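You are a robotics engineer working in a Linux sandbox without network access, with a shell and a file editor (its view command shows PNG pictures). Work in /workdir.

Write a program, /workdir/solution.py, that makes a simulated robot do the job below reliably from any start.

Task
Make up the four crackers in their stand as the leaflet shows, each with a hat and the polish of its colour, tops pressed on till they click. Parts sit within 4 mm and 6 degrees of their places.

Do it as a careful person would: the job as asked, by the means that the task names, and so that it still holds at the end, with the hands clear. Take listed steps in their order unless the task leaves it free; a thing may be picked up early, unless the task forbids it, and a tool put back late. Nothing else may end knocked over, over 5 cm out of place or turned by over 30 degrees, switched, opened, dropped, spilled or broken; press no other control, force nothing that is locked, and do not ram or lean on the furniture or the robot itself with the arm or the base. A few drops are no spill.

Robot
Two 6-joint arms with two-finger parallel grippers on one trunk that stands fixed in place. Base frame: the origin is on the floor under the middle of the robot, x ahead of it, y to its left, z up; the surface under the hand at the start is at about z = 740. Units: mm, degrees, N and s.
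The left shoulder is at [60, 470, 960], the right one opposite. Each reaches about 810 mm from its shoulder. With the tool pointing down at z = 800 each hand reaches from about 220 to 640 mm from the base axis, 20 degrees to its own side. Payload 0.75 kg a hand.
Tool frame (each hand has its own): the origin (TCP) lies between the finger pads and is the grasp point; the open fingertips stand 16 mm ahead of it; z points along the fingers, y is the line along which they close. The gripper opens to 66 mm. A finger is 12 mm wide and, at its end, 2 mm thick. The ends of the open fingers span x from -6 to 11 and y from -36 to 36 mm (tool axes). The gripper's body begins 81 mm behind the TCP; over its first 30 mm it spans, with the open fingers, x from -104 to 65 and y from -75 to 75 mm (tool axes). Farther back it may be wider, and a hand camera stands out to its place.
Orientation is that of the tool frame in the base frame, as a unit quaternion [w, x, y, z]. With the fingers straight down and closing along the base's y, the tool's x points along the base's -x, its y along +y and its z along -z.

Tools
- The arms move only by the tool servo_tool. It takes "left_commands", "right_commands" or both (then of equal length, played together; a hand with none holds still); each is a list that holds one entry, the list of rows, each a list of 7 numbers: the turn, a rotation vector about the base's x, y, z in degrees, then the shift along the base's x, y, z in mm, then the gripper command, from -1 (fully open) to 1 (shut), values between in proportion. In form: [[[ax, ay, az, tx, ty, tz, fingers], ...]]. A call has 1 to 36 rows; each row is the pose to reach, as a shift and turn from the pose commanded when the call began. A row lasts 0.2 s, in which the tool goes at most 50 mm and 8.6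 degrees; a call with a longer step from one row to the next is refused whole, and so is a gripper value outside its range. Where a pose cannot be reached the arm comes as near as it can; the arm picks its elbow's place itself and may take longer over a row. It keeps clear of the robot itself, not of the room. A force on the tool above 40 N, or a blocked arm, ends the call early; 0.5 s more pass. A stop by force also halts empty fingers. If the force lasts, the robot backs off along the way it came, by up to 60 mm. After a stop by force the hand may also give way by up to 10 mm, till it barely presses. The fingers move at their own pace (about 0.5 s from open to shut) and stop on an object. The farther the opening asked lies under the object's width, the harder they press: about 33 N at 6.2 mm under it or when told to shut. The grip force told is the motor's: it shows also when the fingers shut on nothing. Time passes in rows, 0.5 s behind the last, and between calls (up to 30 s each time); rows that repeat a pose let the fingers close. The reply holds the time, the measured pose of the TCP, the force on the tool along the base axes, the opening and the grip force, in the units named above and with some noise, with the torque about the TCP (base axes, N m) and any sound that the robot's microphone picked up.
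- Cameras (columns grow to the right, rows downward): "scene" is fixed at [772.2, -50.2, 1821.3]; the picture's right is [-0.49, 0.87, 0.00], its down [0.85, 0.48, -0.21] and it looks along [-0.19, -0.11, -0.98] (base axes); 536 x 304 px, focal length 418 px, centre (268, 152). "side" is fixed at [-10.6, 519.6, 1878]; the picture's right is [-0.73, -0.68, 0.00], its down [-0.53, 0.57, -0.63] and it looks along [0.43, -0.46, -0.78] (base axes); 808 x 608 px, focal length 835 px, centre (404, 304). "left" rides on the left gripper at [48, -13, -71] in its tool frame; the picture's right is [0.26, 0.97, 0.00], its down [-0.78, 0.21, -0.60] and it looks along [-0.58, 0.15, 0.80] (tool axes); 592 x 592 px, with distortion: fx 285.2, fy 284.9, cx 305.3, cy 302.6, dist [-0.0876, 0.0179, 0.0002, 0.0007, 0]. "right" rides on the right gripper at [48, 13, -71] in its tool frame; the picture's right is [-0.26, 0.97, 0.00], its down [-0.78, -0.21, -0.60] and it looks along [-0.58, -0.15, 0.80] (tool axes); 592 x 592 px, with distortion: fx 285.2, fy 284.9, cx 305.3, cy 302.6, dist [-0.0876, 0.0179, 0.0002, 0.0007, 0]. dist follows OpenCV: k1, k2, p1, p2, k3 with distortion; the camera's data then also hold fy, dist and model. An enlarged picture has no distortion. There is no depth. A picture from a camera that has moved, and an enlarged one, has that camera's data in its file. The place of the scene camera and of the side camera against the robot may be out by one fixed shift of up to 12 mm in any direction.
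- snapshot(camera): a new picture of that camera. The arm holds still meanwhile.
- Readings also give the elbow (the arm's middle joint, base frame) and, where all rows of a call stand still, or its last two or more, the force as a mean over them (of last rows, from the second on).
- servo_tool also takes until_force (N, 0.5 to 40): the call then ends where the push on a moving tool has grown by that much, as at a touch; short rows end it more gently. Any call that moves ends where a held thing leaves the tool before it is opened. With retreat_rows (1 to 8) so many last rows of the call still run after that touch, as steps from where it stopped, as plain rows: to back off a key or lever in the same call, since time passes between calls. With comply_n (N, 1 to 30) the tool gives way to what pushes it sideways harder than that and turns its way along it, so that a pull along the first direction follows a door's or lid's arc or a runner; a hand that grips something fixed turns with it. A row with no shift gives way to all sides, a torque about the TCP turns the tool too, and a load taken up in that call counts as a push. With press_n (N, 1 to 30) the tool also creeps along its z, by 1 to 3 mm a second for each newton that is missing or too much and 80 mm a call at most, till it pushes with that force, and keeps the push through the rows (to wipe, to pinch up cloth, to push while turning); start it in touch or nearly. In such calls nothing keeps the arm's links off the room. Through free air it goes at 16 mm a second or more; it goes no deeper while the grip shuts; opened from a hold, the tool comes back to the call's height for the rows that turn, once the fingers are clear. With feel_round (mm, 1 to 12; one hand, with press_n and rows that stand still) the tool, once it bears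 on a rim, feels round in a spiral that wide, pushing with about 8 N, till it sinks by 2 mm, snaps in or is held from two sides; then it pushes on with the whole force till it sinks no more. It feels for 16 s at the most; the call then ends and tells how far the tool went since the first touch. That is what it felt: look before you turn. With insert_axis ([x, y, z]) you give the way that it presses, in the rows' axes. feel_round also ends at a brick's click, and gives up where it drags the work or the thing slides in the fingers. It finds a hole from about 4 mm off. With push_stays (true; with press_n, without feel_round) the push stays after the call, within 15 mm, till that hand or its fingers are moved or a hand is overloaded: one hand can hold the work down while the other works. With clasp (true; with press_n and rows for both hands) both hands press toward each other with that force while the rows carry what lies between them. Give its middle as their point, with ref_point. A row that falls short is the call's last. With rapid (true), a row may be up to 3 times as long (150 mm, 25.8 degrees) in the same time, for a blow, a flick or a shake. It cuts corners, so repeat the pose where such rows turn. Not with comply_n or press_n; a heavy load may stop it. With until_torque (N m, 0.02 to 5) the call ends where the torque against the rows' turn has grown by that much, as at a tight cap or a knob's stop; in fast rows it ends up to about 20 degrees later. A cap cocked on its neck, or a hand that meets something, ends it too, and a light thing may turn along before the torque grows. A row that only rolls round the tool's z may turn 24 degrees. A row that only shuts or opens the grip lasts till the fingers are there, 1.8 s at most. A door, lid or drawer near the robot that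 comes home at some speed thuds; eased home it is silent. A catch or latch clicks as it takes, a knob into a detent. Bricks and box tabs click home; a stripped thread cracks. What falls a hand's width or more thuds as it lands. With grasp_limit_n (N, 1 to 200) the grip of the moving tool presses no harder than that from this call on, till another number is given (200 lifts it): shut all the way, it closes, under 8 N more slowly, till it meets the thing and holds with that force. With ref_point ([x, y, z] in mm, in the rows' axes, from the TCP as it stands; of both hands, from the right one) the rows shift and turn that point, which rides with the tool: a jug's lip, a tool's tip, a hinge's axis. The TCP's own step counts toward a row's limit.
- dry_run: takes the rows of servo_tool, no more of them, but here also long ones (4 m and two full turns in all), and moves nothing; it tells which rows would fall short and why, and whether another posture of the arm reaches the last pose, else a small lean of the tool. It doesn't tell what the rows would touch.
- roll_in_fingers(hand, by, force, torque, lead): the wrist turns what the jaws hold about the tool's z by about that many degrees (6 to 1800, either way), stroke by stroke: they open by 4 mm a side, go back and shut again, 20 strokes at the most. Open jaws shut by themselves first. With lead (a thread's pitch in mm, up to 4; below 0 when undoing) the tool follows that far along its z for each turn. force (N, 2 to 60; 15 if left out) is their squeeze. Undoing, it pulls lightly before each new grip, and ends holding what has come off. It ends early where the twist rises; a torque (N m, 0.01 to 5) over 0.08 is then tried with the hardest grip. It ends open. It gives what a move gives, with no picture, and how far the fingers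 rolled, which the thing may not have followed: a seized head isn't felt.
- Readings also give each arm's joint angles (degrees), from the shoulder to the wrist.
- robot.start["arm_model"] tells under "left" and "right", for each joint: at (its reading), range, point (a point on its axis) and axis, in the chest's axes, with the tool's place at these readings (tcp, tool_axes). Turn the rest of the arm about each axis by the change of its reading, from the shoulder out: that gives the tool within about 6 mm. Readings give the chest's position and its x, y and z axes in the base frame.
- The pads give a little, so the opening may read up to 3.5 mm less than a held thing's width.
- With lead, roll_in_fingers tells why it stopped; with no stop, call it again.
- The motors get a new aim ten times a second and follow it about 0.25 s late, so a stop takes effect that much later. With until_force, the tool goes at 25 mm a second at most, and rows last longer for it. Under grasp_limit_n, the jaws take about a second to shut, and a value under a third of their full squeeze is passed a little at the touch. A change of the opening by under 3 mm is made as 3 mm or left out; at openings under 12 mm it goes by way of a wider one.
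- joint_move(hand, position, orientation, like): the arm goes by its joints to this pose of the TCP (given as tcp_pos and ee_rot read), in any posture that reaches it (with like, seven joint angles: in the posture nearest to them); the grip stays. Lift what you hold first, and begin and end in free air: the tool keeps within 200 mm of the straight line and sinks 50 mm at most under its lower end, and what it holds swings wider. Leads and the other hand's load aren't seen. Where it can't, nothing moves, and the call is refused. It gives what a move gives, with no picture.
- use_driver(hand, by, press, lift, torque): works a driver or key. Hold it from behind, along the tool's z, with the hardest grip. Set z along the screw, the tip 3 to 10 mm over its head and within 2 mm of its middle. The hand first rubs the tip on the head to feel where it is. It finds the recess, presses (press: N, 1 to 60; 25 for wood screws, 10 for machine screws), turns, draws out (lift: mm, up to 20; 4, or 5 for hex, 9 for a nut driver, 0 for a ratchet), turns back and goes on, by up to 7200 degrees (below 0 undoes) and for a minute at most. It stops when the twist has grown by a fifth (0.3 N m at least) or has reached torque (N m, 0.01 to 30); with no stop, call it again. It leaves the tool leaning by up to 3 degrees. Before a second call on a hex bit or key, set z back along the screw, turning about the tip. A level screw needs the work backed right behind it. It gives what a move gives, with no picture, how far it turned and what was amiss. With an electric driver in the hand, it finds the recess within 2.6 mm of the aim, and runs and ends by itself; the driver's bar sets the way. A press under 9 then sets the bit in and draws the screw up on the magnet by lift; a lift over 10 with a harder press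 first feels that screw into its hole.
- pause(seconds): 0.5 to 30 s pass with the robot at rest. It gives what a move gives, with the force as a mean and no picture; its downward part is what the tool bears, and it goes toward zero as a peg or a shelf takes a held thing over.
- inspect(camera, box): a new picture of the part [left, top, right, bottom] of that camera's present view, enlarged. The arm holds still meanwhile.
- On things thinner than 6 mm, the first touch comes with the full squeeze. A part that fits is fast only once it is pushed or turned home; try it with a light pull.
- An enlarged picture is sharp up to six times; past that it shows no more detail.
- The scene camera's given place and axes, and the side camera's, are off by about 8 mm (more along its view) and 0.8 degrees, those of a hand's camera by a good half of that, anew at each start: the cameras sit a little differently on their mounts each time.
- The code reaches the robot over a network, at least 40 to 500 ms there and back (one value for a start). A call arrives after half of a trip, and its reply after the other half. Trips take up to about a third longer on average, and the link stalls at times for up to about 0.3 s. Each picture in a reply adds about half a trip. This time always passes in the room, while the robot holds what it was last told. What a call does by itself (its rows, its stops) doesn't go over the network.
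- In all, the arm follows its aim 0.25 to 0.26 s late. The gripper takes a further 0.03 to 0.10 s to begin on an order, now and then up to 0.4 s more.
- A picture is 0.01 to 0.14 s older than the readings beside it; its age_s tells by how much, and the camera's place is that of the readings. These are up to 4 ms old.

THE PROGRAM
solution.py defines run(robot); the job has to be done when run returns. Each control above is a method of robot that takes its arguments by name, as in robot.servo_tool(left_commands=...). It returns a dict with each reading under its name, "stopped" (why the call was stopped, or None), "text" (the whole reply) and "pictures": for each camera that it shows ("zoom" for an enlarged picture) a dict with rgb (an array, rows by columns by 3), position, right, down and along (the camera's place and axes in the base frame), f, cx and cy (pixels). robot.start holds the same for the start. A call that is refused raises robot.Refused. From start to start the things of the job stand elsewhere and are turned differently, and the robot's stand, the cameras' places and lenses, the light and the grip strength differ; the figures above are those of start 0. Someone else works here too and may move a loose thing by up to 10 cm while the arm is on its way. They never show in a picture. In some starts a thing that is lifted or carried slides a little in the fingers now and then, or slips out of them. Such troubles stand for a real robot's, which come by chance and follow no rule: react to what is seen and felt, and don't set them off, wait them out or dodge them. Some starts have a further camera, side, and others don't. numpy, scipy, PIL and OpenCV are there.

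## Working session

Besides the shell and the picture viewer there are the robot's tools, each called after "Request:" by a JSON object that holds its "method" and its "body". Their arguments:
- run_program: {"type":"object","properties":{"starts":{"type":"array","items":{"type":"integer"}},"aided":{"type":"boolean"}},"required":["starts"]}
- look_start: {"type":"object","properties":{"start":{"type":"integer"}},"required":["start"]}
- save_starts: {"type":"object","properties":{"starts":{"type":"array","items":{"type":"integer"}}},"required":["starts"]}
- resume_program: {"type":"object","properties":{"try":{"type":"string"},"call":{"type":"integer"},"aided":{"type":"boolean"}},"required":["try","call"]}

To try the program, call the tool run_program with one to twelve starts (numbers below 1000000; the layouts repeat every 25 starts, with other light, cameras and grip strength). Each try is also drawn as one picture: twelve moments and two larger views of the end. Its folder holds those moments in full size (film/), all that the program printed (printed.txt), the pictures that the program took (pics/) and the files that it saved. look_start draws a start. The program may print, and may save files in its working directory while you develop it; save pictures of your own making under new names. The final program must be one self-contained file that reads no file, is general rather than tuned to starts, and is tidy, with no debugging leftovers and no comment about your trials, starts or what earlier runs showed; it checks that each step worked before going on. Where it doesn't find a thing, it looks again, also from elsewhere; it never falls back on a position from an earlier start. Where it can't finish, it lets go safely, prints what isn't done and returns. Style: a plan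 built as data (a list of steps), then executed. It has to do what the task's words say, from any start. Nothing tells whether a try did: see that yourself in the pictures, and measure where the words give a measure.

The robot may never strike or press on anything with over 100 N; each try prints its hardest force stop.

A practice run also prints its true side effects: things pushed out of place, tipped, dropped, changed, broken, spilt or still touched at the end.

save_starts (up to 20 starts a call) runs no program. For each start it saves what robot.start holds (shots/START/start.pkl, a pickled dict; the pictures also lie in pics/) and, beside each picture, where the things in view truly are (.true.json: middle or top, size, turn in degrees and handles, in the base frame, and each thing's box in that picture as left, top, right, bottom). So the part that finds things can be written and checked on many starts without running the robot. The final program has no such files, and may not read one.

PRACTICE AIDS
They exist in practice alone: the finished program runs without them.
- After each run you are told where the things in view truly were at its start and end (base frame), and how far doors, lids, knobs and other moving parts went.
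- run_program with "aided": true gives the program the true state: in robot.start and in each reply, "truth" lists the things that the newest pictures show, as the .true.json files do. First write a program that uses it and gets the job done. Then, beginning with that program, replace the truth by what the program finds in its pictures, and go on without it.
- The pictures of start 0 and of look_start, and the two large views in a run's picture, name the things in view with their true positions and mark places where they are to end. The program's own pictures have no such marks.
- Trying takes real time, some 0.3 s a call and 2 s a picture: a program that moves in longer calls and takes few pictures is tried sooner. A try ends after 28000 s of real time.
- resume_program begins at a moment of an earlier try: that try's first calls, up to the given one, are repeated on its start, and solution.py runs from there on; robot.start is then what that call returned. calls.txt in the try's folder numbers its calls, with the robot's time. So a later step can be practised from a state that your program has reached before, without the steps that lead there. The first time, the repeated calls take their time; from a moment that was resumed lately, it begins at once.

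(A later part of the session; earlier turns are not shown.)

```bash
cd /workdir && cat src/c_vision.py src/c_z_find.py
```

```text
# -------------------------------------------------------------------------------------- vision

# How each material looks: (from, to, softness) of hue in degrees, of saturation and of brightness.
ANY = (-999, 999, 1)
LOOKS = {RED: ((-12, 10, 6), (0.5, 2, 0.3), (0.1, 2, 0.08)), GREEN: ((105, 175, 20), (0.2, 2, 0.35), (0.07, 2, 0.08)),
         GOLD: ((36, 56, 6), (0.45, 2, 0.2), (0.15, 2, 0.08)), BLUE: ((200, 255, 20), (0.2, 2, 0.35), (0.1, 2, 0.08)),
         PINK: ((-48, -12, 6), (0.25, 0.72, 0.12), (0.12, 2, 0.08)), CREAM: (ANY, (-1, 0.27, 0.12), (0.4, 2, 0.12)),
         SILVER: (ANY, (-1, 0.33, 0.16), (0.15, 2, 0.1)), BLACK: (ANY, (-1, 0.38, 0.12), (-1, 0.29, 0.14)),
         WOOD: ((30, 42, 6), (0.42, 0.75, 0.12), (0.2, 2, 0.08))}


class View:
    """A picture with its lens, and the camera's pose as the robot tells it."""

    def __init__(self, image, pose, focal, centre, distortion):
        self.image, self.pose, self.focal, self.centre, self.distortion = image, pose, focal, centre, distortion
        self.size = np.array(image.shape[1::-1])

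    @classmethod
    def of(cls, picture):
        u, _, v = np.linalg.svd(np.array([picture["right"], picture["down"], picture["along"]], float).T)
        return cls(np.asarray(picture["rgb"], np.float32), Pose(u @ v, picture["position"]),
                   np.array([picture["f"], picture.get("fy", picture["f"])]),
                   np.array([picture["cx"], picture["cy"]]) - 0.5, np.array(picture.get("dist", [0] * 5), float))

    @cached_property
    def halved(self):
        return View(cv2.pyrDown(self.image), self.pose, self.focal / 2, self.centre / 2, self.distortion)

    @cached_property
    def likeness(self):
        """For each pixel and material, how much it looks like that material (0 to 1)."""
        hue, saturation, brightness = cv2.split(cv2.cvtColor(cv2.blur(self.image, (2, 2)) / 255, cv2.COLOR_RGB2HSV))
        values = np.where(hue > 280, hue - 360, hue), saturation, brightness
        maps = np.zeros((OWN, *hue.shape), np.float32)
        for material, ranges in LOOKS.items():
            fits = [np.minimum(v - low, high - v) / soft for v, (low, high, soft) in zip(values, ranges)]
            maps[material] = np.clip(0.5 + np.minimum.reduce(fits), 0, 1)
        return maps

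    @cached_property
    def slopes(self):
        """The direction of each pixel's edge as a doubled angle, fading where there is no edge."""
        gx, gy = (cv2.Sobel(self.image, cv2.CV_32F, *d) / 8 for d in ((1, 0), (0, 1)))
        xx, xy, yy = (cv2.GaussianBlur((a * b).sum(2), (0, 0), 0.7) for a, b in ((gx, gx), (gx, gy), (gy, gy)))
        return np.stack([xx - yy, 2 * xy]) / (xx + yy + 40)

    def project(self, camera, points):
        """The pixels of points, seen by the camera at this pose."""
        local = camera.inv(points)
        x, y = np.moveaxis(np.clip(local[..., :2] / np.maximum(local[..., 2:], 1.0), -1.6, 1.6), -1, 0)
        k1, k2, p1, p2, k3 = self.distortion
        r2 = x * x + y * y
        radial = 1 + r2 * (k1 + r2 * (k2 + r2 * k3))
        return np.stack([x * radial + 2 * p1 * x * y + p2 * (r2 + 2 * x * x),
                         y * radial + 2 * p2 * x * y + p1 * (r2 + 2 * y * y)], -1) * self.focal + self.centre

    def rays(self, camera, pixels):
        flat = ((np.asarray(pixels, float) - self.centre) / self.focal).reshape(-1, 1, 2)
        flat = cv2.undistortPoints(flat, np.eye(3), self.distortion).reshape(-1, 2)
        return unit(np.c_[flat, np.ones(len(flat))]) @ camera.R.T

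    def holds(self, pixels, margin=0):
        return ((pixels >= margin) & (pixels <= self.size - 1 - margin)).all(-1)

    def lookup(self, maps, layers, pixels):
        u, v = np.moveaxis(np.clip(np.rint(pixels), 0, self.size - 1).astype(int), -1, 0)
        return maps[layers, v, u]

    def edginess(self, pixels, normals):
        """1 where the picture has an edge with this normal, -1 where it has one across it, 0 where it has none."""
        nx, ny = np.moveaxis(normals, -1, 0)
        return self.lookup(self.slopes, 0, pixels) * (nx * nx - ny * ny) + self.lookup(self.slopes, 1, pixels) * 2 * nx * ny

    def grain(self, camera, thing):
        """Millimetres to a pixel at the thing."""
        return max(camera.inv(thing.middle)[2], 0.5 * length(thing.middle - camera.p), 40) / self.focal[0]


class Outline:
    """The edges of a thing that a view ought to show, with the materials on their two sides."""

    def __init__(self, view, camera, thing, others=(), spacing=3.0):
        eye = thing.pose.inv(camera.p)
        edges = [solid.edges(eye, spacing * view.grain(camera, thing)) for solid in thing.shape.solids]
        points, tangents = (np.vstack([edge[k] for edge in edges]) for k in (0, 1))
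        inside = view.holds(view.project(camera, thing.pose(points)), 3)
        points, tangents = points[inside], tangents[inside]
        sight = thing.pose(points) - camera.p
        distance = np.linalg.norm(sight, axis=1)
        across = unit(np.cross(sight, tangents @ thing.pose.R.T))
        gap = across * (1.3 * distance / view.focal[0])[:, None]
        far, seen = trace([thing, *others], camera.p, unit(np.vstack([sight, sight - gap, sight + gap])))
        shows = far[:len(points)] > distance - 0.7
        self.sides, self.gloss = seen.reshape(3, -1)[1:, shows], 2.0 / view.grain(camera, thing)
        self.points, self.tangents, self.across = points[shows], tangents[shows], across[shows]

    def __len__(self):
        return len(self.points)

    def drawn(self, view, camera, pose):
        """Pixels and unit normals of the edges with the thing at this pose."""
        pixels = view.project(camera, pose(self.points))
        along = unit(view.project(camera, pose(self.points + 0.1 * self.tangents)) - pixels)
        normals = np.c_[along[:, 1], -along[:, 0]]
        side = view.project(camera, pose(self.points) + 0.1 * self.across) - pixels
        return pixels, normals * np.sign((normals * side).sum(1))[:, None]

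    def agreement(self, view, pixels, normals):
        """How well the colours beside these pixels (edges by candidates) suit the edges, 0 to 1."""
        a, b = self.sides[:, :, None]
        before, behind = pixels - 1.6 * normals[:, None], pixels + 1.6 * normals[:, None]
        like = [[view.lookup(view.likeness, material, at) for at in (before, behind)] for material in (a, b)]
        deeper = self.gloss * normals[:, None]  # foil mirrors its surroundings near its contour
        first = np.where(a == NOTHING, 1 - like[1][0], np.maximum(like[0][0], 0.7 * view.lookup(view.likeness, a, before - deeper)))
        second = np.where(b == NOTHING, 1 - like[0][1], np.maximum(like[1][1], 0.7 * view.lookup(view.likeness, b, behind + deeper)))
        return (0.2 + 0.8 * first) * (0.2 + 0.8 * second)

    def measure(self, view, pixels, normals, reach):
        """For each edge, how far along its normal the picture has it, and how surely (0 to 1)."""
        steps = np.arange(-np.ceil(reach) - 2, np.ceil(reach) + 3)
        line = pixels[:, None] + normals[:, None] * steps[:, None]
        along = np.c_[-normals[:, 1], normals[:, 0]][:, None]
        colours = sum(cv2.remap(view.image, (line + k * along).astype(np.float32), None, cv2.INTER_LINEAR,
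                                borderMode=cv2.BORDER_REPLICATE) for k in (-1, 0, 1)) / 3
        jump = np.linalg.norm(colours[:, 2:] - colours[:, :-2], axis=2)
        before, here, behind = jump[:, :-2], jump[:, 1:-1], jump[:, 2:]
        offset = steps[2:-2] + np.clip(0.5 * (behind - before) / np.maximum(2 * here - before - behind, 1e-3), -1, 1)
        sure = ((here >= before) & (here >= behind)) * np.clip((here - 4) / 16, 0, 1)
        sure *= self.agreement(view, line[:, 2:-2], normals)
        best = np.arange(len(pixels)), (sure * np.exp(-1.5 * (offset / reach) ** 2)).argmax(1)
        return offset[best], sure[best]

    def scores(self, view, pixels, normals):
        """For each candidate (pixels are edges by candidates), the summed likeness of what lies there to the edges."""
        edge = np.maximum(view.edginess(pixels, normals[:, None]), 0)
        return ((0.25 + 0.75 * edge) * self.agreement(view, pixels, normals) * view.holds(pixels)).sum(0)


def coarsened(view, camera, thing, grain):
    """The view, halved till a pixel is about so many millimetres at the thing."""
    while view.grain(camera, thing) < grain / 1.4:
        view = view.halved
    return view


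def search(view, camera, things, others, reach, grain):
    """The turn of the sight, within reach (mm at the things), that best suits the things, and its score."""
    view = coarsened(view, camera, things[0], grain)
    radius = int(reach / view.grain(camera, things[0])) + 1
    shifts = np.stack(np.meshgrid(*[np.arange(-radius, radius + 1.0)] * 2), -1).reshape(-1, 2)
    shifts = shifts[length(shifts) <= radius]
    total, drawn = np.zeros(len(shifts)), [np.empty((0, 2))]
    for thing in things:
        outline = Outline(view, camera, thing, [t for t in (*things, *others) if t is not thing])
        if len(outline):
            pixels, normals = outline.drawn(view, camera, thing.pose)
            total += outline.scores(view, pixels[:, None] + shifts, normals)
            drawn.append(pixels)
    drawn = np.vstack(drawn)
    if len(drawn) < 8:
        return np.eye(3), 0.0
    return swing(*view.rays(camera, [drawn.mean(0), drawn.mean(0) + shifts[total.argmax()]])), total.max() / len(drawn)


class Fit:
    """A camera and some things, moved from where they are believed till their edges lie on a picture's.

    The covariance has three shifts and three turns for the camera, then for each thing. For each
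    thing, seen counts the edge points in view, quality is the share of them that the picture's
    colours bear out, and match goes more by the share that lies on edges of any colour. Others
    and riders only hide things; the riders move with the camera.
    """

    def __init__(self, view, camera, things, covariance, others=(), grain=1.5, start=None, riders=()):
        self.camera, self.things = start or camera, [thing.at(thing.pose) for thing in things]
        prior, levels = np.linalg.inv(covariance), [view]
        while levels[-1].grain(camera, things[0]) < grain / 1.4:
            levels.append(levels[-1].halved)
        self.twists = np.r_[camera.twist_to(self.camera), np.zeros(6 * len(things))]
        for level, reaches in [(levels[-1], (5, 4))] + [(level, (3, 2.5, 2)) for level in levels[::-1]]:
            scene = [*self.things, *others, *[rider.at(self.camera @ camera.inv @ rider.pose) for rider in riders]]
            outlines = [Outline(level, self.camera, thing, [t for t in scene if t is not thing]) for thing in self.things]
            for reach in reaches:
                information, pull = self.evidence(level, outlines, reach)
                self.twists += np.linalg.solve(prior + information, pull - prior @ self.twists)
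                self.camera = camera.nudged(self.twists[:6])
                for found, thing, twist in zip(self.things, things, self.twists[6:].reshape(-1, 6)):
                    found.pose = thing.pose.nudged(twist)
        self.covariance = np.linalg.inv(prior + information)

    def evidence(self, view, outlines, reach):
        size = len(self.twists)
        information, pull = np.zeros((size, size)), np.zeros(size)
        self.seen = np.array([len(outline) for outline in outlines])
        self.quality, self.match = np.zeros((2, len(outlines)))
        for k in np.flatnonzero(self.seen):
            outline, pose = outlines[k], self.things[k].pose
            pixels, normals = outline.drawn(view, self.camera, pose)
            offset, sure = outline.measure(view, pixels, normals, reach)
            self.quality[k] = np.mean(np.minimum(2 * sure, 1) * (np.abs(offset) < 1.5))
            self.match[k] = np.mean(np.clip(2.5 * view.edginess(pixels, normals) - 1, 0, 1)) * (1 + self.quality[k]) / 2
            points = pose(outline.points)
            slope = ((view.project(self.camera, points[:, None] + 0.1 * np.eye(3)) - pixels[:, None])
                     * normals[:, None]).sum(2) / 0.1
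            jacobian = np.c_[-slope, -np.radians(np.cross(points - self.camera.p, slope)),
                             slope, np.radians(np.cross(points - pose.p, slope))]
            weighted, rows = jacobian.T * sure / (2 + (4 * offset / reach) ** 2), np.r_[:6, 6 * k + 6:6 * k + 12]
            information[np.ix_(rows, rows)] += weighted @ jacobian
            pull[rows] += weighted @ offset
        return information, pull

    @property
    def merit(self):
        """How far the first thing's fit stands out from one to chance edges."""
        return self.seen[0] ** 0.5 * (self.match[0] - 0.15)

    @property
    def overall(self):
        return self.quality @ self.seen / max(self.seen.sum(), 1)


def fit_alone(view, camera, thing, spread, others=(), grain=1.5, pivot=None):
    """The fit of one thing to a picture whose camera is known. The spread's turns are about the pivot, if one is given."""
    root = np.diag(np.r_[np.full(6, 1e-3), spread])
    if pivot is not None:
        root[6:9, 9:] = np.radians(np.cross(root[9:, 9:], thing.pose.p - pivot)).T
    return Fit(view, camera, [thing], root @ root.T, others, grain)


def slipped(grasp, along, across, turning):
    """A part's pose in the tool's frame, laid flat between the pads and then slid and turned there."""
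    axis = unit(grasp.axis * [1, 0, 1])
    offset = (grasp.p - BITE) * [1, 0, 1] + np.multiply.outer(along, axis) + np.multiply.outer(across, np.cross(Y, axis))
    turned = about(Y, turning)
    return Pose(turned @ swing(grasp.axis, axis) @ grasp.R, BITE + (turned @ offset[..., None])[..., 0])


def fit_gripped(view, camera, thing, others):
    """The fit of a part that is between the pads, within 8 mm and 8 degrees of its pose."""
    coarse, steps = coarsened(view, camera, thing, 1.2), np.linspace(-8, 8, 13)
    outline, slips = Outline(coarse, camera, thing, others), np.array(list(itertools.product(steps, steps[3:-3], steps)))
    poses = slipped(thing.pose, *slips.T)
    scores = outline.scores(coarse, coarse.project(camera, poses(outline.points)).swapaxes(0, 1),
                            outline.drawn(coarse, camera, thing.pose)[1])
    best = poses[(scores * (1 - 0.006 * length(slips))).argmax()]
    return fit_alone(view, camera, thing.at(best), [2, 0.5, 2, 1, 3, 1], others, 0.7, BITE)


def fit_mount(view, mount, opening):
    """The hand camera's true pose in the tool's frame, found from the edges of the empty fingers."""
    ends = [(FINGER[list(edge)] + opening / 2 * Y) * [1, side, 1] for side in (1, -1) for edge in FINGER_EDGES]
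    points, tangents = map(np.vstack, zip(*[along_line(a + 0.1 * (b - a), b - 0.1 * (b - a), 1.4) for a, b in ends]))
    core = np.outer(np.sign(points[:, 1]), (opening / 2 + 9) * Y) - 20 * Z
    prior, camera, bright = np.array([3, 3, 3, 0.3, 0.3, 0.3]) ** -2.0, mount, view.image.max(2)
    for reach in (45, 35, 25, 18, 12, 8, 6, 4, 3, 3):
        pixels = view.project(camera, points)
        along = unit(view.project(camera, points + 0.1 * tangents) - pixels)
        normals = np.c_[along[:, 1], -along[:, 0]]
        normals *= np.sign(((pixels - view.project(camera, core)) * normals).sum(1))[:, None]
        steps = np.arange(-reach - 3.0, reach + 4)
        line = (pixels[:, None] + normals[:, None] * steps[:, None]).astype(np.float32)
        profile = cv2.remap(bright, line, None, cv2.INTER_LINEAR, borderMode=cv2.BORDER_REPLICATE)
        rise = profile[:, 2:] - profile[:, :-2]
        before, here, behind = rise[:, 1:-3], rise[:, 2:-2], rise[:, 3:-1]
        offsets = steps[3:-3] + np.clip(0.5 * (behind - before) / np.maximum(2 * here - before - behind, 1e-3), -1, 1)
        sure = np.clip(here / 40, 0, 1) * (profile[:, :-6] < 75) * (here >= np.maximum(before, behind))
        sure *= np.exp(-(offsets / reach) ** 2) * view.holds(pixels, 4)[:, None]
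        best = np.arange(len(points)), sure.argmax(1)
        offset = offsets[best]
        jacobian = np.stack([((view.project(camera.nudged(0.01 * e), points) - pixels) * normals).sum(1) / 0.01
                             for e in np.eye(6)], 1)
        weights = sure[best] / (1 + (offset / (0.35 * reach)) ** 2)
        weighted = jacobian.T * weights
        camera = camera.nudged(np.linalg.solve(weighted @ jacobian + np.diag(prior),
                                               weighted @ offset + prior * camera.twist_to(mount)))
    return camera, float(np.mean((weights > 0.2) & (np.abs(offset) < 1)))


def stitched(tiles, low, high, grain):
    """Pictures from one place, joined into a view straight down on the table between two corners."""
    eye, size = tiles[0].pose.p, np.ceil((high - low)[::-1] / grain).astype(int)
    whole = View(np.zeros((*size[::-1], 3), np.float32), Pose(np.array([-Y, -X, -Z]).T, eye),
                 np.full(2, (eye[2] - TABLE) / grain), (high - eye[:2])[::-1] / grain, np.zeros(5))
    rays = whole.rays(whole.pose, np.stack(np.meshgrid(*map(np.arange, size)), -1)).reshape(*size[::-1], 3)
    for tile in tiles:
        pixels = tile.project(tile.pose, eye + 1000 * rays)
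        inside = tile.holds(pixels)
        whole.image[inside] = cv2.remap(tile.image, pixels.astype(np.float32), None, cv2.INTER_CUBIC)[inside].clip(0, 255)
    return whole


# ------------------------------------------------------------------------------ finding things

# The stretch of table that the arms can reach.
NEAR_CORNER, FAR_CORNER = np.array([150.0, -860.0]), np.array([1020.0, 600.0])


def on_plane(eye, rays, height):
    return eye + rays * (height - eye[2]) / np.minimum(rays[..., 2:], -1e-3)


def in_reach(point):
    return (point[:2] > NEAR_CORNER + 30).all() and (point[:2] < FAR_CORNER - 80).all()


def on_table(thing, R):
    """The pose of a part that is turned so and touches the table, with its middle over the origin."""
    return Pose(R, (TABLE + thing.height / 2 * abs(R[2, 2]) + thing.radius * length(R[:2, 2])) * Z - R @ thing.shape.middle)


def resting_ways(thing):
    """The ways in which a part can rest on the table: first standing, then lying."""
    yaws = range(0, 180 if thing.kind == "hat" else 360, 15)
    return [on_table(thing, R) for R in [np.eye(3)] + [swing(Z, heading(yaw)) for yaw in yaws]]


def resting_spread(thing, loose):
    """How far the pose of something that rests on the table may be out, if it is loose by so many mm."""
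    turning = 0.01 if thing.kind in PARTS and not thing.lying else 1.5 * loose * 40 / thing.shape.reach
    return np.array([loose, loose, 0.2, 0.1, 0.1, turning])


def spots(view, camera, material, known, size=5.0):
    """Rays to the patches of a material in a top view that none of the known things accounts for."""
    grain = (camera.p[2] - TABLE) / view.focal[0]
    amount = cv2.GaussianBlur(view.likeness[material], (0, 0), size / grain)
    peaks = (amount > 0.12) & (amount >= cv2.dilate(amount, np.ones((3, 3))))
    pixels, kept = np.argwhere(peaks)[np.argsort(-amount[peaks]), ::-1].astype(float), np.empty((0, 2))
    if len(pixels):
        for pixel in pixels[np.isinf(trace(known, camera.p, view.rays(camera, pixels))[0])]:
            if len(kept) < 14 and (length(kept - pixel) > 4.5 * size / grain).all():
                kept = np.vstack([kept, pixel])
    return view.rays(camera, kept) if len(kept) else np.empty((0, 3))


def guesses(view, camera, thing, known):
    """Rough poses at which a top view may show the thing."""
    if thing.kind == "leaflet":
        return [Pose(about(Z, yaw), on_plane(camera.p, ray, TABLE + 130)).shifted(-about(Z, yaw) @ [75, 0, 130])
                for ray in spots(view, camera, CREAM, known, 70) for yaw in range(-24, 25, 8)]
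    if thing.kind == "stand":
        tags = [(at * X + [0, -37.5, 8], point) for colour, at in SOCKETS.items()
                for point in on_plane(camera.p, spots(view, camera, colour, known), TABLE + 8)]
        return [Pose(about(Z, bearing(q - p)), p) @ Pose(p=-a) for (a, p), (b, q) in itertools.combinations(tags, 2)
                if b[0] > a[0] and abs(length(q - p) - length(b - a)) < 20]
    return [way.shifted(on_plane(camera.p, ray, way(thing.shape.middle)[2]) * [1, 1, 0])
            for ray in spots(view, camera, thing.colour, known) for way in resting_ways(thing)]


def slid(view, camera, thing, others, reach):
    """The thing, slid over the table to where it best suits the view, and its score."""
    sight, score = search(view, camera, [thing], others, reach, min(thing.shape.reach / 16, 10))
    middle = on_plane(camera.p, sight @ (thing.middle - camera.p), thing.middle[2])
    return thing.at(thing.pose.shifted(middle - thing.middle)), score


def sightings(view, camera, thing, known):
    """The best few fits of a thing to a top view."""
    rough = [slid(view, camera, thing.at(pose), known, 0.6 * thing.shape.reach if thing.kind != "stand" else 20)
             for pose in guesses(view, camera, thing, known)]
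    tried, fits = [], []
    for guess, _ in sorted(rough, key=lambda pair: -pair[1]):
        alike = [t for t in tried if length(t.middle - guess.middle) < 15 and length(turn_of(t.pose.R @ guess.pose.R.T)) < 25]
        if not alike and len(tried) < 7:
            tried.append(guess)
            fits.append(fit_alone(view, camera, guess, resting_spread(guess, 15), known, min(thing.shape.reach / 20, 8)))
    return fits


def overlap(a, b):
    """Whether two things would be in each other."""
    small, large = sorted((a, b), key=lambda thing: thing.shape.reach)
    core = small.pose(np.linspace(0.15, 0.85, 5)[:, None] * (small.shape.high * Z - small.shape.middle * Z)
                      + small.shape.middle * [1, 1, 0.5])
    return distance(large, core).min() < 0.5 * min(small.radius, 24)


def find(view, camera, wanted, known):
    """Looks for the wanted things in a top view, the large ones first. Gives their poses by thing."""
    found, known = {}, list(known)
    for kinds in (["leaflet"], ["stand"], ["base", "top"], ["hat"], ["polish"]):
        sorts = {(thing.kind, thing.colour): thing for thing in wanted if thing.kind in kinds}
        fits = [fit for thing in sorts.values() for fit in sightings(view, camera, thing, known)]
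        for fit in sorted(fits, key=lambda fit: -(fit.overall - 0.3) * fit.seen[0] ** 0.5):
            seen = fit.things[0]
            free = [t for t in wanted if (t.kind, t.colour) == (seen.kind, seen.colour) and t not in found]
            if (free and fit.overall > 0.45 and fit.seen[0] > 20 and in_reach(seen.middle)
                    and not any(overlap(seen, other) for other in known if other.kind in SHAPES)):
                found[free[0]] = seen.pose
                known.append(seen)
    return found
```

```bash
cd /workdir && cat src/d_arm.py src/e_world.py
```

```text
# ---------------------------------------------------------------------------------------- arms

UPPER_ARM, CRANK, FOREARM, HAND = np.hypot(300, 59.55), np.degrees(np.arctan2(59.55, 300)), 300.0, 199.7
FLANGE = np.array([[0, 0, 1.0], [0, 1, 0], [-1, 0, 0]])
# The joint angles kept to: short of the end stops, of the stretched elbow and of the straight wrist.
LOWEST, HIGHEST = np.array([-150, -85, 24, -160, 11, -165.0]), np.array([150, 69.5, 158, 160, 118, 165.0])
SAG = np.array([0, 0.155, 0.056, 0.33, 0.155, 0])  # degrees that a joint gives way, for each unit of the hand's lever
PLAY = np.array([0.15, 0.58, 0.5, 0.26, 0.3, 0.18])  # degrees that a command must lead to overcome friction,
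PLAY_BY_SAG = np.array([0, 0.46, 0, 0, 0, 0])  # and how that grows with the load
STIFFNESS = np.array([43, 265, 227, 10, 37, 10.0])  # N m per radian
WIDE_OPEN = 66.0


class Trouble(Exception):
    """A step did not go as it should."""


def links(angles):
    """The elbow, the wrist, the tool's pose and the joints' axes, seen from the shoulder."""
    q = np.moveaxis(np.asarray(angles, float), -1, 0)
    waist = about(Z, q[0])
    forearm = waist @ about(Y, q[1] + q[2] - 90)
    rolled = forearm @ about(X, q[3])
    bent = rolled @ about(Y, q[4])
    elbow = (waist @ about(Y, q[1] + CRANK))[..., 2] * UPPER_ARM
    wrist = elbow + forearm[..., 0] * FOREARM
    axes = np.stack([waist[..., 2], waist[..., 1], waist[..., 1], rolled[..., 0], bent[..., 1], bent[..., 0]], -2)
    return elbow, wrist, Pose(bent @ about(X, q[5]) @ FLANGE, wrist + bent[..., 0] * HAND), axes


def joint_angles(tool):
    """The joint angles for tool poses seen from the shoulder; NaN where they are out of reach."""
    wrist = tool.p - tool.axis * HAND
    far, waist = length(wrist), bearing(wrist)
    with np.errstate(invalid="ignore"):
        rise = np.arcsin(wrist[..., 2] / far) + np.arccos((UPPER_ARM**2 + far**2 - FOREARM**2) / (2 * UPPER_ARM * far))
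        elbow = np.degrees(np.arccos((far**2 - UPPER_ARM**2 - FOREARM**2) / (2 * UPPER_ARM * FOREARM))) + CRANK
    shoulder = 90 - np.degrees(rise) - CRANK
    m = about(Y, 90 - shoulder - elbow) @ about(Z, -waist) @ tool.R @ FLANGE.T
    hand = np.arctan2(m[..., 1, 0], -m[..., 2, 0]), np.arccos(m[..., 0, 0].clip(-1, 1)), np.arctan2(m[..., 0, 1], m[..., 0, 2])
    return np.stack([waist, shoulder, elbow, *np.degrees(hand)], -1)


def levers(angles, point=(0, 0, 0)):
    """How far a point of the tool moves, in millimetres, for a degree of each joint."""
    elbow, wrist, tool, axes = links(angles)
    return np.radians(np.cross(axes, tool(point) - [0 * elbow, 0 * elbow, elbow, wrist, wrist, wrist]))


def within_limits(angles):
    return ((angles >= LOWEST) & (angles <= HIGHEST)).all(-1)


def hand_pose(position, azimuth, tilt):
    """The tool pointing down, then tilted toward the azimuth."""
    return Pose(about(Z, azimuth) @ about(Y, 180 - tilt), position)


class Arm:
    """One arm: what it reads, what it is told, and how far both lie from the truth."""

    # The spread of its hidden errors: of the joints' zeros, of its stand's pose and of the tool's pose.
    SPREAD = np.array([2, 1, 1.5, 3, 2, 1.5] + [4, 4, 3, 0.5, 0.5, 0.3] + [1, 1, 1.5, 0.3, 0.3, 0.3])

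    # What these errors leave unexplained between one posture and another, put down to the tool's pose.
    WOBBLE = np.array([0.0] * 12 + [0.6, 0.6, 0.6, 0.15, 0.15, 0.15])

    def __init__(self, robot, name, side):
        self.robot, self.name, self.side = robot, name, side
        self.shoulder, self.mirror = np.array([60, 470 * side, 960.0]), np.array([-side, 1, 1, -side, 1, -side])
        self.errors, self.more_sag, self.more_play = np.zeros(18), np.zeros(6), np.zeros(6)
        self.held, self.grasp, self.grip, self.clicked = None, None, WIDE_OPEN, False
        self.parked = np.array([50.0 * side, -45, 120, 0, 65, 0])
        self.read(robot.start)
        self.aim, self.looked_from = self.command(self.angles), self.angles
        self.view, self.pictures = View.of(robot.start["pictures"][name]), 1
        self.told_mount = self.reading.inv @ self.view.pose
        self.mount, self.mount_quality = fit_mount(self.view, self.told_mount, self.opening)

    def read(self, reply):
        w, x, y, z = reply[f"{self.name}_ee_rot"]
        self.angles = np.delete(reply[f"{self.name}_joint angles"], 2) * self.mirror
        self.note(Pose(Rotation.from_quat([x, y, z, w]).as_matrix(), reply[f"{self.name}_tcp_pos"]), 0.03)
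        self.opening = reply[f"{self.name}_opening"]
        self.force = np.array(reply.get(f"{self.name}_mean force", reply[f"{self.name}_force"]))

    def note(self, reading, doubt=0.3):
        """Refines the joint angles, known to so many degrees, by a reading of the tool's pose."""
        _, _, tool, axes = links(self.angles)
        slopes = np.c_[levers(self.angles), axes]
        weighted = slopes / np.array([0.1, 0.1, 0.1, 0.05, 0.05, 0.05]) ** 2
        self.reading = reading
        self.angles = self.angles + np.linalg.solve(weighted @ slopes.T + np.eye(6) / doubt**2,
                                                    weighted @ tool.shifted(self.shoulder).twist_to(reading))

    def snapshot(self):
        """A picture from the hand's camera. Its place tells whether the arm has crept since the last reading."""
        reply = self.robot.snapshot(camera=self.name)
        self.view, self.pictures = View.of(reply["pictures"][self.name]), self.pictures + 1
        self.listen(reply)
        self.told_mount = self.told_mount.nudged(self.told_mount.twist_to(self.reading.inv @ self.view.pose) / self.pictures)
        self.note(self.view.pose @ self.told_mount.inv)
        return self.view

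    def listen(self, reply):
        self.clicked |= any(sound in str(reply.get("heard")) for sound in ("snap", "click"))

    def frames(self, errors=None):
        errors = self.errors if errors is None else errors
        return errors[:6], Pose(p=self.shoulder).nudged(errors[6:12]), Pose().nudged(errors[12:])

    def pose_at(self, angles, errors=None):
        """Where the tool truly is when the joints read so."""
        zeros, stand, tool = self.frames(errors)
        return stand @ links(angles + zeros)[2] @ tool

    def angles_for(self, pose):
        zeros, stand, tool = self.frames()
        return joint_angles(stand.inv @ pose @ tool.inv) - zeros

    @property
    def pose(self):
        return self.pose_at(self.angles)

    def camera(self, errors=None):
        return self.pose_at(self.angles, errors) @ self.mount

    def nudge(self, change):
        self.errors = self.errors + change

    @property
    def holding(self):
        return self.grip == 0 and self.opening > 6

    def riders(self):
        """The fingers and what they hold, where they are now."""
        return [fingers(self.pose, self.opening)] + ([self.held.at(self.pose @ self.grasp)] if self.held else [])

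    def command(self, angles, way=0):
        """What the joints must be told to end at these angles, coming each its way (-1 or 1), or to rest there (0)."""
        sag = -SAG * levers(angles, -80 * Z)[:, 2]
        return angles - sag - self.more_sag + way * (PLAY + PLAY_BY_SAG * np.abs(sag) + self.more_play)

    def heed(self, reply, aim):
        self.read(reply)
        self.listen(reply)
        self.aim = self.angles if reply["stopped"] else aim
        if reply["stopped"]:
            raise Trouble(f"the {self.name} arm was stopped: {reply['stopped']}")
        if "out of reach" in reply["text"]:
            raise Trouble(f"the {self.name} arm fell short")

    def send(self, aims, **options):
        """Commands these joint angles, one row each."""
        for first in range(0, len(aims), 36):
            origin, batch = links(self.aim)[2], aims[first:first + 36]
            twists = [origin.twist_to(links(aim)[2]) for aim in batch]
            rows = [[*map(float, twist[3:]), *map(float, twist[:3]), 1 - 2 * self.grip / WIDE_OPEN] for twist in twists]
            self.heed(self.robot.servo_tool(**{f"{self.name}_commands": [rows]}, **options), batch[-1])

    def step(self, change):
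        """Turns some joints a little and lets the others rest. This ends more exactly than rows do."""
        aim = self.command(self.angles + change, np.sign(change))
        tool = links(aim)[2].shifted(self.shoulder)
        self.heed(self.robot.joint_move(hand=self.name, position=tool.p.tolist(),
                                        orientation=np.roll(Rotation.from_matrix(tool.R).as_quat(), 1).tolist(),
                                        like=np.insert(aim * self.mirror, 2, 0).tolist()), aim)

    def rest(self):
        """Tells the arm to stay where it is, whatever it was told before."""
        self.read(self.robot.pause(seconds=0.5))
        with suppress(Trouble, self.robot.Refused):
            self.step(np.zeros(6))

    def follow(self, path, pace=40.0):
        """Moves the joints along a path, taking up their play wherever they start or turn back."""
        aims = [self.aim]
        for start, goal in zip([self.angles, *path], path):
            way = np.sign(goal - start) * (np.abs(goal - start) > 0.05)
            if np.abs(aims[-1] - self.command(start, way)).max() > 0.25:
                aims += between(aims[-1], self.command(start, way), 45)
            aims += between(aims[-1], self.command(goal, way), pace)
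        self.send(aims[1:] + aims[-1:])
        if pace > 30:
            miss = np.clip(self.angles - goal, -0.4, 0.4) * (np.abs(goal - start) > 3)
            self.more_sag, self.more_play = self.more_sag + 0.08 * miss, self.more_play - 0.08 * way * miss

    def move(self, pose, pace=12.0):
        """Moves the tool along a straight line."""
        start, twist = self.pose, self.pose.twist_to(pose)
        shares = np.linspace(0, 1, int(length(twist[:3]) / 25) + 2)[1:]
        path = [self.angles_for(start.nudged(share * twist)) for share in shares]
        if not (np.abs(np.diff([self.angles, *path], axis=0)) < 60).all():
            raise Trouble(f"the {self.name} arm cannot go straight to where it should")
        self.follow(path, pace)

    def wiggle(self, point, radius, down):
        """Circles a point of the tool sideways, with the shoulder bearing down by so many millimetres more."""
        slopes = levers(self.angles, point)
        light = np.array([0.1, 0, 0.3, 1, 1, 0])
        solve = light[:, None] * np.linalg.pinv((slopes * light[:, None]).T, 0.1)
        aim, aims = self.aim - np.eye(6)[1] * down / slopes[1, 2], []
        for angle in range(0, 720, 45):
            way = np.tanh(3 * solve @ heading(angle + 90) * length(slopes))
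            aims.append(aim + solve @ heading(angle) * radius * min(1, 0.5 + angle / 720) + PLAY * way)
        self.send(aims + [aim] * 2)

    def set_grip(self, opening, force=200):
        self.grip = opening
        self.send([self.aim] * 2, grasp_limit_n=force)

    def bear(self, angles, force, squeeze):
        """Pushes with about this force against what holds the joints at these angles."""
        give = np.degrees(np.degrees(levers(angles) @ force) / 1000 / STIFFNESS)
        aim = self.command(angles, np.clip(give / PLAY, -1, 1)) + give
        self.send(between(self.aim, aim, 8) + [aim] * 2, grasp_limit_n=squeeze)


def between(start, goal, pace):
    """Even steps from one set of joint angles to another, short enough for a row."""
    probe = links(np.linspace(start, goal, 9))[2]
    turns = np.linalg.norm(turn_of(probe.R[1:] @ probe.R[:-1].swapaxes(1, 2)), axis=1)
    count = max(8 * length(np.diff(probe.p, axis=0)).max() / pace, 8 * turns.max() / min(7.5, pace / 3),
                np.abs(goal - start).max() / 9)
    return list(np.linspace(start, goal, int(count) + 2)[1:])


# ---------------------------------------------------------------------------- what is believed

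MISSING = 0.25  # a thing with a smaller share of its edges in the picture is not where it was believed


class SceneCamera:
    """The fixed camera over the table, used through enlarged pictures joined into one top view."""

    SPREAD, GRAIN = np.array([7, 7, 9, 0.7, 0.7, 0.5]), 1.3

    def __init__(self, robot):
        self.robot, self.whole = robot, View.of(robot.start["pictures"]["scene"])
        self.errors, self.told = np.zeros(6), None

    def camera(self, errors=None):
        return self.told.nudged(self.errors if errors is None else errors)

    def nudge(self, change):
        self.errors = self.errors + change

    def top_view(self):
        whole = self.whole
        zoom = np.clip((whole.pose.p[2] - TABLE) / whole.focal[0] / self.GRAIN, 1.5, 6)
        size = (whole.size / zoom).astype(int)
        starts = [np.linspace(0, full - part, int(np.ceil(full / (part - 3)))) for full, part in zip(whole.size, size)]
        table = np.stack(np.meshgrid(*np.linspace(NEAR_CORNER + 70, FAR_CORNER - 170, 40).T, [TABLE]), -1)
        pixels = whole.project(whole.pose, table.reshape(-1, 3))
        tiles = [View.of(self.robot.inspect(camera="scene", box=[*map(int, (*corner, *(corner + size)))])["pictures"]["zoom"])
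                 for corner in np.array(list(itertools.product(*starts)), int)
                 if ((pixels > corner + 2) & (pixels < corner + size - 2)).all(1).any()]
        view = stitched(tiles, NEAR_CORNER, FAR_CORNER, self.GRAIN)
        self.told = view.pose
        return view


class World:
    """The things on the table and the errors of the arms and the camera, as one Kalman filter."""

    def __init__(self, robot):
        self.scene = SceneCamera(robot)
        self.arms = [Arm(robot, "left", 1), Arm(robot, "right", -1)]
        self.stand = Thing("stand", WOOD, Pose())
        self.things = [Thing("leaflet", CREAM, Pose()), self.stand]
        self.things += [Thing(kind, PINK if kind == "hat" else colour, Pose()) for kind in PARTS for colour in COLOURS]
        self.known, self.rows, spreads = [], {}, []
        for item in (*self.arms, self.scene, *self.things):
            spread = getattr(item, "SPREAD", np.ones(6))
            self.rows[item] = np.arange(len(spread)) + len(spreads)
            spreads.extend(spread)
        self.covariance = np.diag(np.square(spreads))

    @property
    def lost(self):
        return [thing for thing in self.things if thing not in self.known and all(thing is not arm.held for arm in self.arms)]

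    def around(self, *things):
        return [other for other in self.known if other not in things]

    def loosen(self, item, spread):
        self.covariance[self.rows[item], self.rows[item]] += np.square(spread)

    def put(self, thing, pose, spread):
        """Believes the thing to be at this pose, whatever was believed of it before."""
        thing.pose, self.known = pose, self.around(thing) + [thing]
        self.covariance[self.rows[thing]] = self.covariance[:, self.rows[thing]] = 0
        self.loosen(thing, spread)

    def forget(self, *things):
        self.known = self.around(*things)

    def absorb(self, source, view, things, riders=()):
        """Corrects the beliefs by a picture. Gives how well it shows each thing that is in full view."""
        camera, count = source.camera(), len(source.errors)
        reads = np.zeros((6 + 6 * len(things), len(self.covariance)))
        reads[:6, self.rows[source]] = np.transpose([camera.twist_to(source.camera(source.errors + 0.01 * e)) / 0.01
                                                     for e in np.eye(count)])
        reads[6:, np.concatenate([self.rows[thing] for thing in things])] = np.eye(6 * len(things))
        prior = reads @ self.covariance @ reads.T
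        others, spread = self.around(*things), np.sqrt(np.diag(prior))
        doubt = length(spread[:3]) + np.radians(length(spread[3:6])) * length(things[0].middle - camera.p)
        start = camera
        if doubt > 5 and source is not self.scene:
            sight, _ = search(view, camera, things, [*others, *riders], min(2.5 * doubt, 70), 3)
            start = Fit(view, camera, things, prior, others, 5, Pose(sight.T @ camera.R, camera.p), riders).camera
        fit = Fit(view, camera, things, prior, others, 2, start, riders)
        verdict = {thing: match for thing, match, seen in zip(things, fit.match, fit.seen) if seen >= 30}
        agreeing = [thing for thing in things if verdict.get(thing, 1) > MISSING]
        if not any(thing in verdict for thing in agreeing):
            return verdict
        if len(agreeing) < len(things):
            return verdict | self.absorb(source, view, agreeing, riders)
        gain = self.covariance @ reads.T @ np.linalg.inv(prior)
        self.covariance -= gain @ (prior - fit.covariance) @ gain.T
        self.covariance = (self.covariance + self.covariance.T) / 2
        for item, rows in self.rows.items():
            item.nudge(gain[rows] @ fit.twists)
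        return verdict

    def seek(self, view, camera, riders=()):
        """Looks for the lost things in a top view. Gives those that it finds."""
        found = find(view, camera, self.lost, [*self.known, *riders])
        for thing, pose in found.items():
            self.put(thing, pose, resting_spread(thing.at(pose), 5 if riders else 30))
        return list(found)

    def survey(self, covered):
        """With the scene camera: forgets what has left its place, and looks for all that is lost."""
        view = self.scene.top_view()
        for thing in self.around(*covered):
            fit = fit_alone(view, self.scene.camera(), thing, resting_spread(thing, 3), self.around(thing))
            if fit.seen[0] >= 30 and fit.overall < 0.2:
                self.forget(thing)
        if self.stand not in self.known:
            self.forget(*covered)
        if self.seek(view, self.scene.camera()):
            self.absorb(self.scene, view, self.known)

    def look(self, arm, focus=(), seeking=False):
        """Takes a picture with the hand's camera and corrects the beliefs. Gives how well it shows each thing."""
        view = arm.snapshot()
        self.loosen(arm, Arm.WOBBLE * min(1, 0.3 + np.abs(arm.angles - arm.looked_from).max() / 20))
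        arm.looked_from = arm.angles
        verdict = {arm.held: self.refit_held(arm, view)} if arm.held else {}
        verdict |= self.absorb_nearest(arm, view, focus)
        if seeking and self.lost:
            level = stitched([View(view.image, arm.camera(), view.focal, view.centre, view.distortion)],
                             NEAR_CORNER, FAR_CORNER, SceneCamera.GRAIN)
            found = [thing for thing in self.seek(level, level.pose, arm.riders()) if thing.kind != "leaflet"]
            verdict |= self.absorb_nearest(arm, view, found) if found else {}
        return verdict

    def absorb_nearest(self, arm, view, focus):
        camera = arm.camera()
        shown = [thing for thing in self.known if thing.kind != "leaflet" and thing not in focus
                 and camera.inv(thing.middle)[2] > 20 and length(thing.middle - camera.p) < 600
                 and view.holds(view.project(camera, thing.middle), -60 if thing is self.stand else 0)]
        things = [*focus, *sorted(shown, key=lambda thing: length(thing.middle - camera.p) - thing.shape.reach)][:9]
        for thing in things:
            self.loosen(thing, resting_spread(thing, 0.2) * [1, 1, 0.1, 0.1, 0.1, 1])
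        return self.absorb(arm, view, things, arm.riders()) if things else {}

    def height_of(self, arm, thing):
        """Looks how far a part is above where it is believed: 0 if it is about there, None if it is not to be seen."""
        self.look(arm, [thing])
        fits = [fit_alone(arm.view, arm.camera(), thing.at(thing.pose.shifted(height * Z)), [1.5, 1.5, 2, 1.5, 1.5, 0.1],
                          [*self.around(thing), *arm.riders()]) for height in range(0, 40, 4)]
        best = max(fits, key=lambda fit: fit.merit)
        if fits[0].seen[0] < 30 or fits[0].match[0] > max(MISSING, best.match[0] - 0.1):
            return 0
        height = best.things[0].pose.p[2] - thing.pose.p[2]
        return None if best.match[0] < 0.35 else height * (height > 3.5)

    def refit_held(self, arm, view):
        """Finds how the held part lies in the fingers. Gives how well the picture shows it there."""
        around = [fingers(Pose(), arm.opening), *[thing.at(arm.pose.inv @ thing.pose) for thing in self.known]]
        best = None
        for slide, pivot in sorted(itertools.product((0, -15, 15, -30, 30), range(-90, 91, 15)), key=lambda slip: length(slip)):
            fit = fit_gripped(view, arm.mount, arm.held.at(slipped(arm.grasp, slide, 0, pivot)), around)
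            best = max(best or fit, fit, key=lambda fit: fit.merit)
            if best.merit > 7 - length([slide, pivot]) / 20:
                break
        if best.merit < 2:
            return 0
        arm.grasp = best.things[0].pose
        return best.match[0]
```

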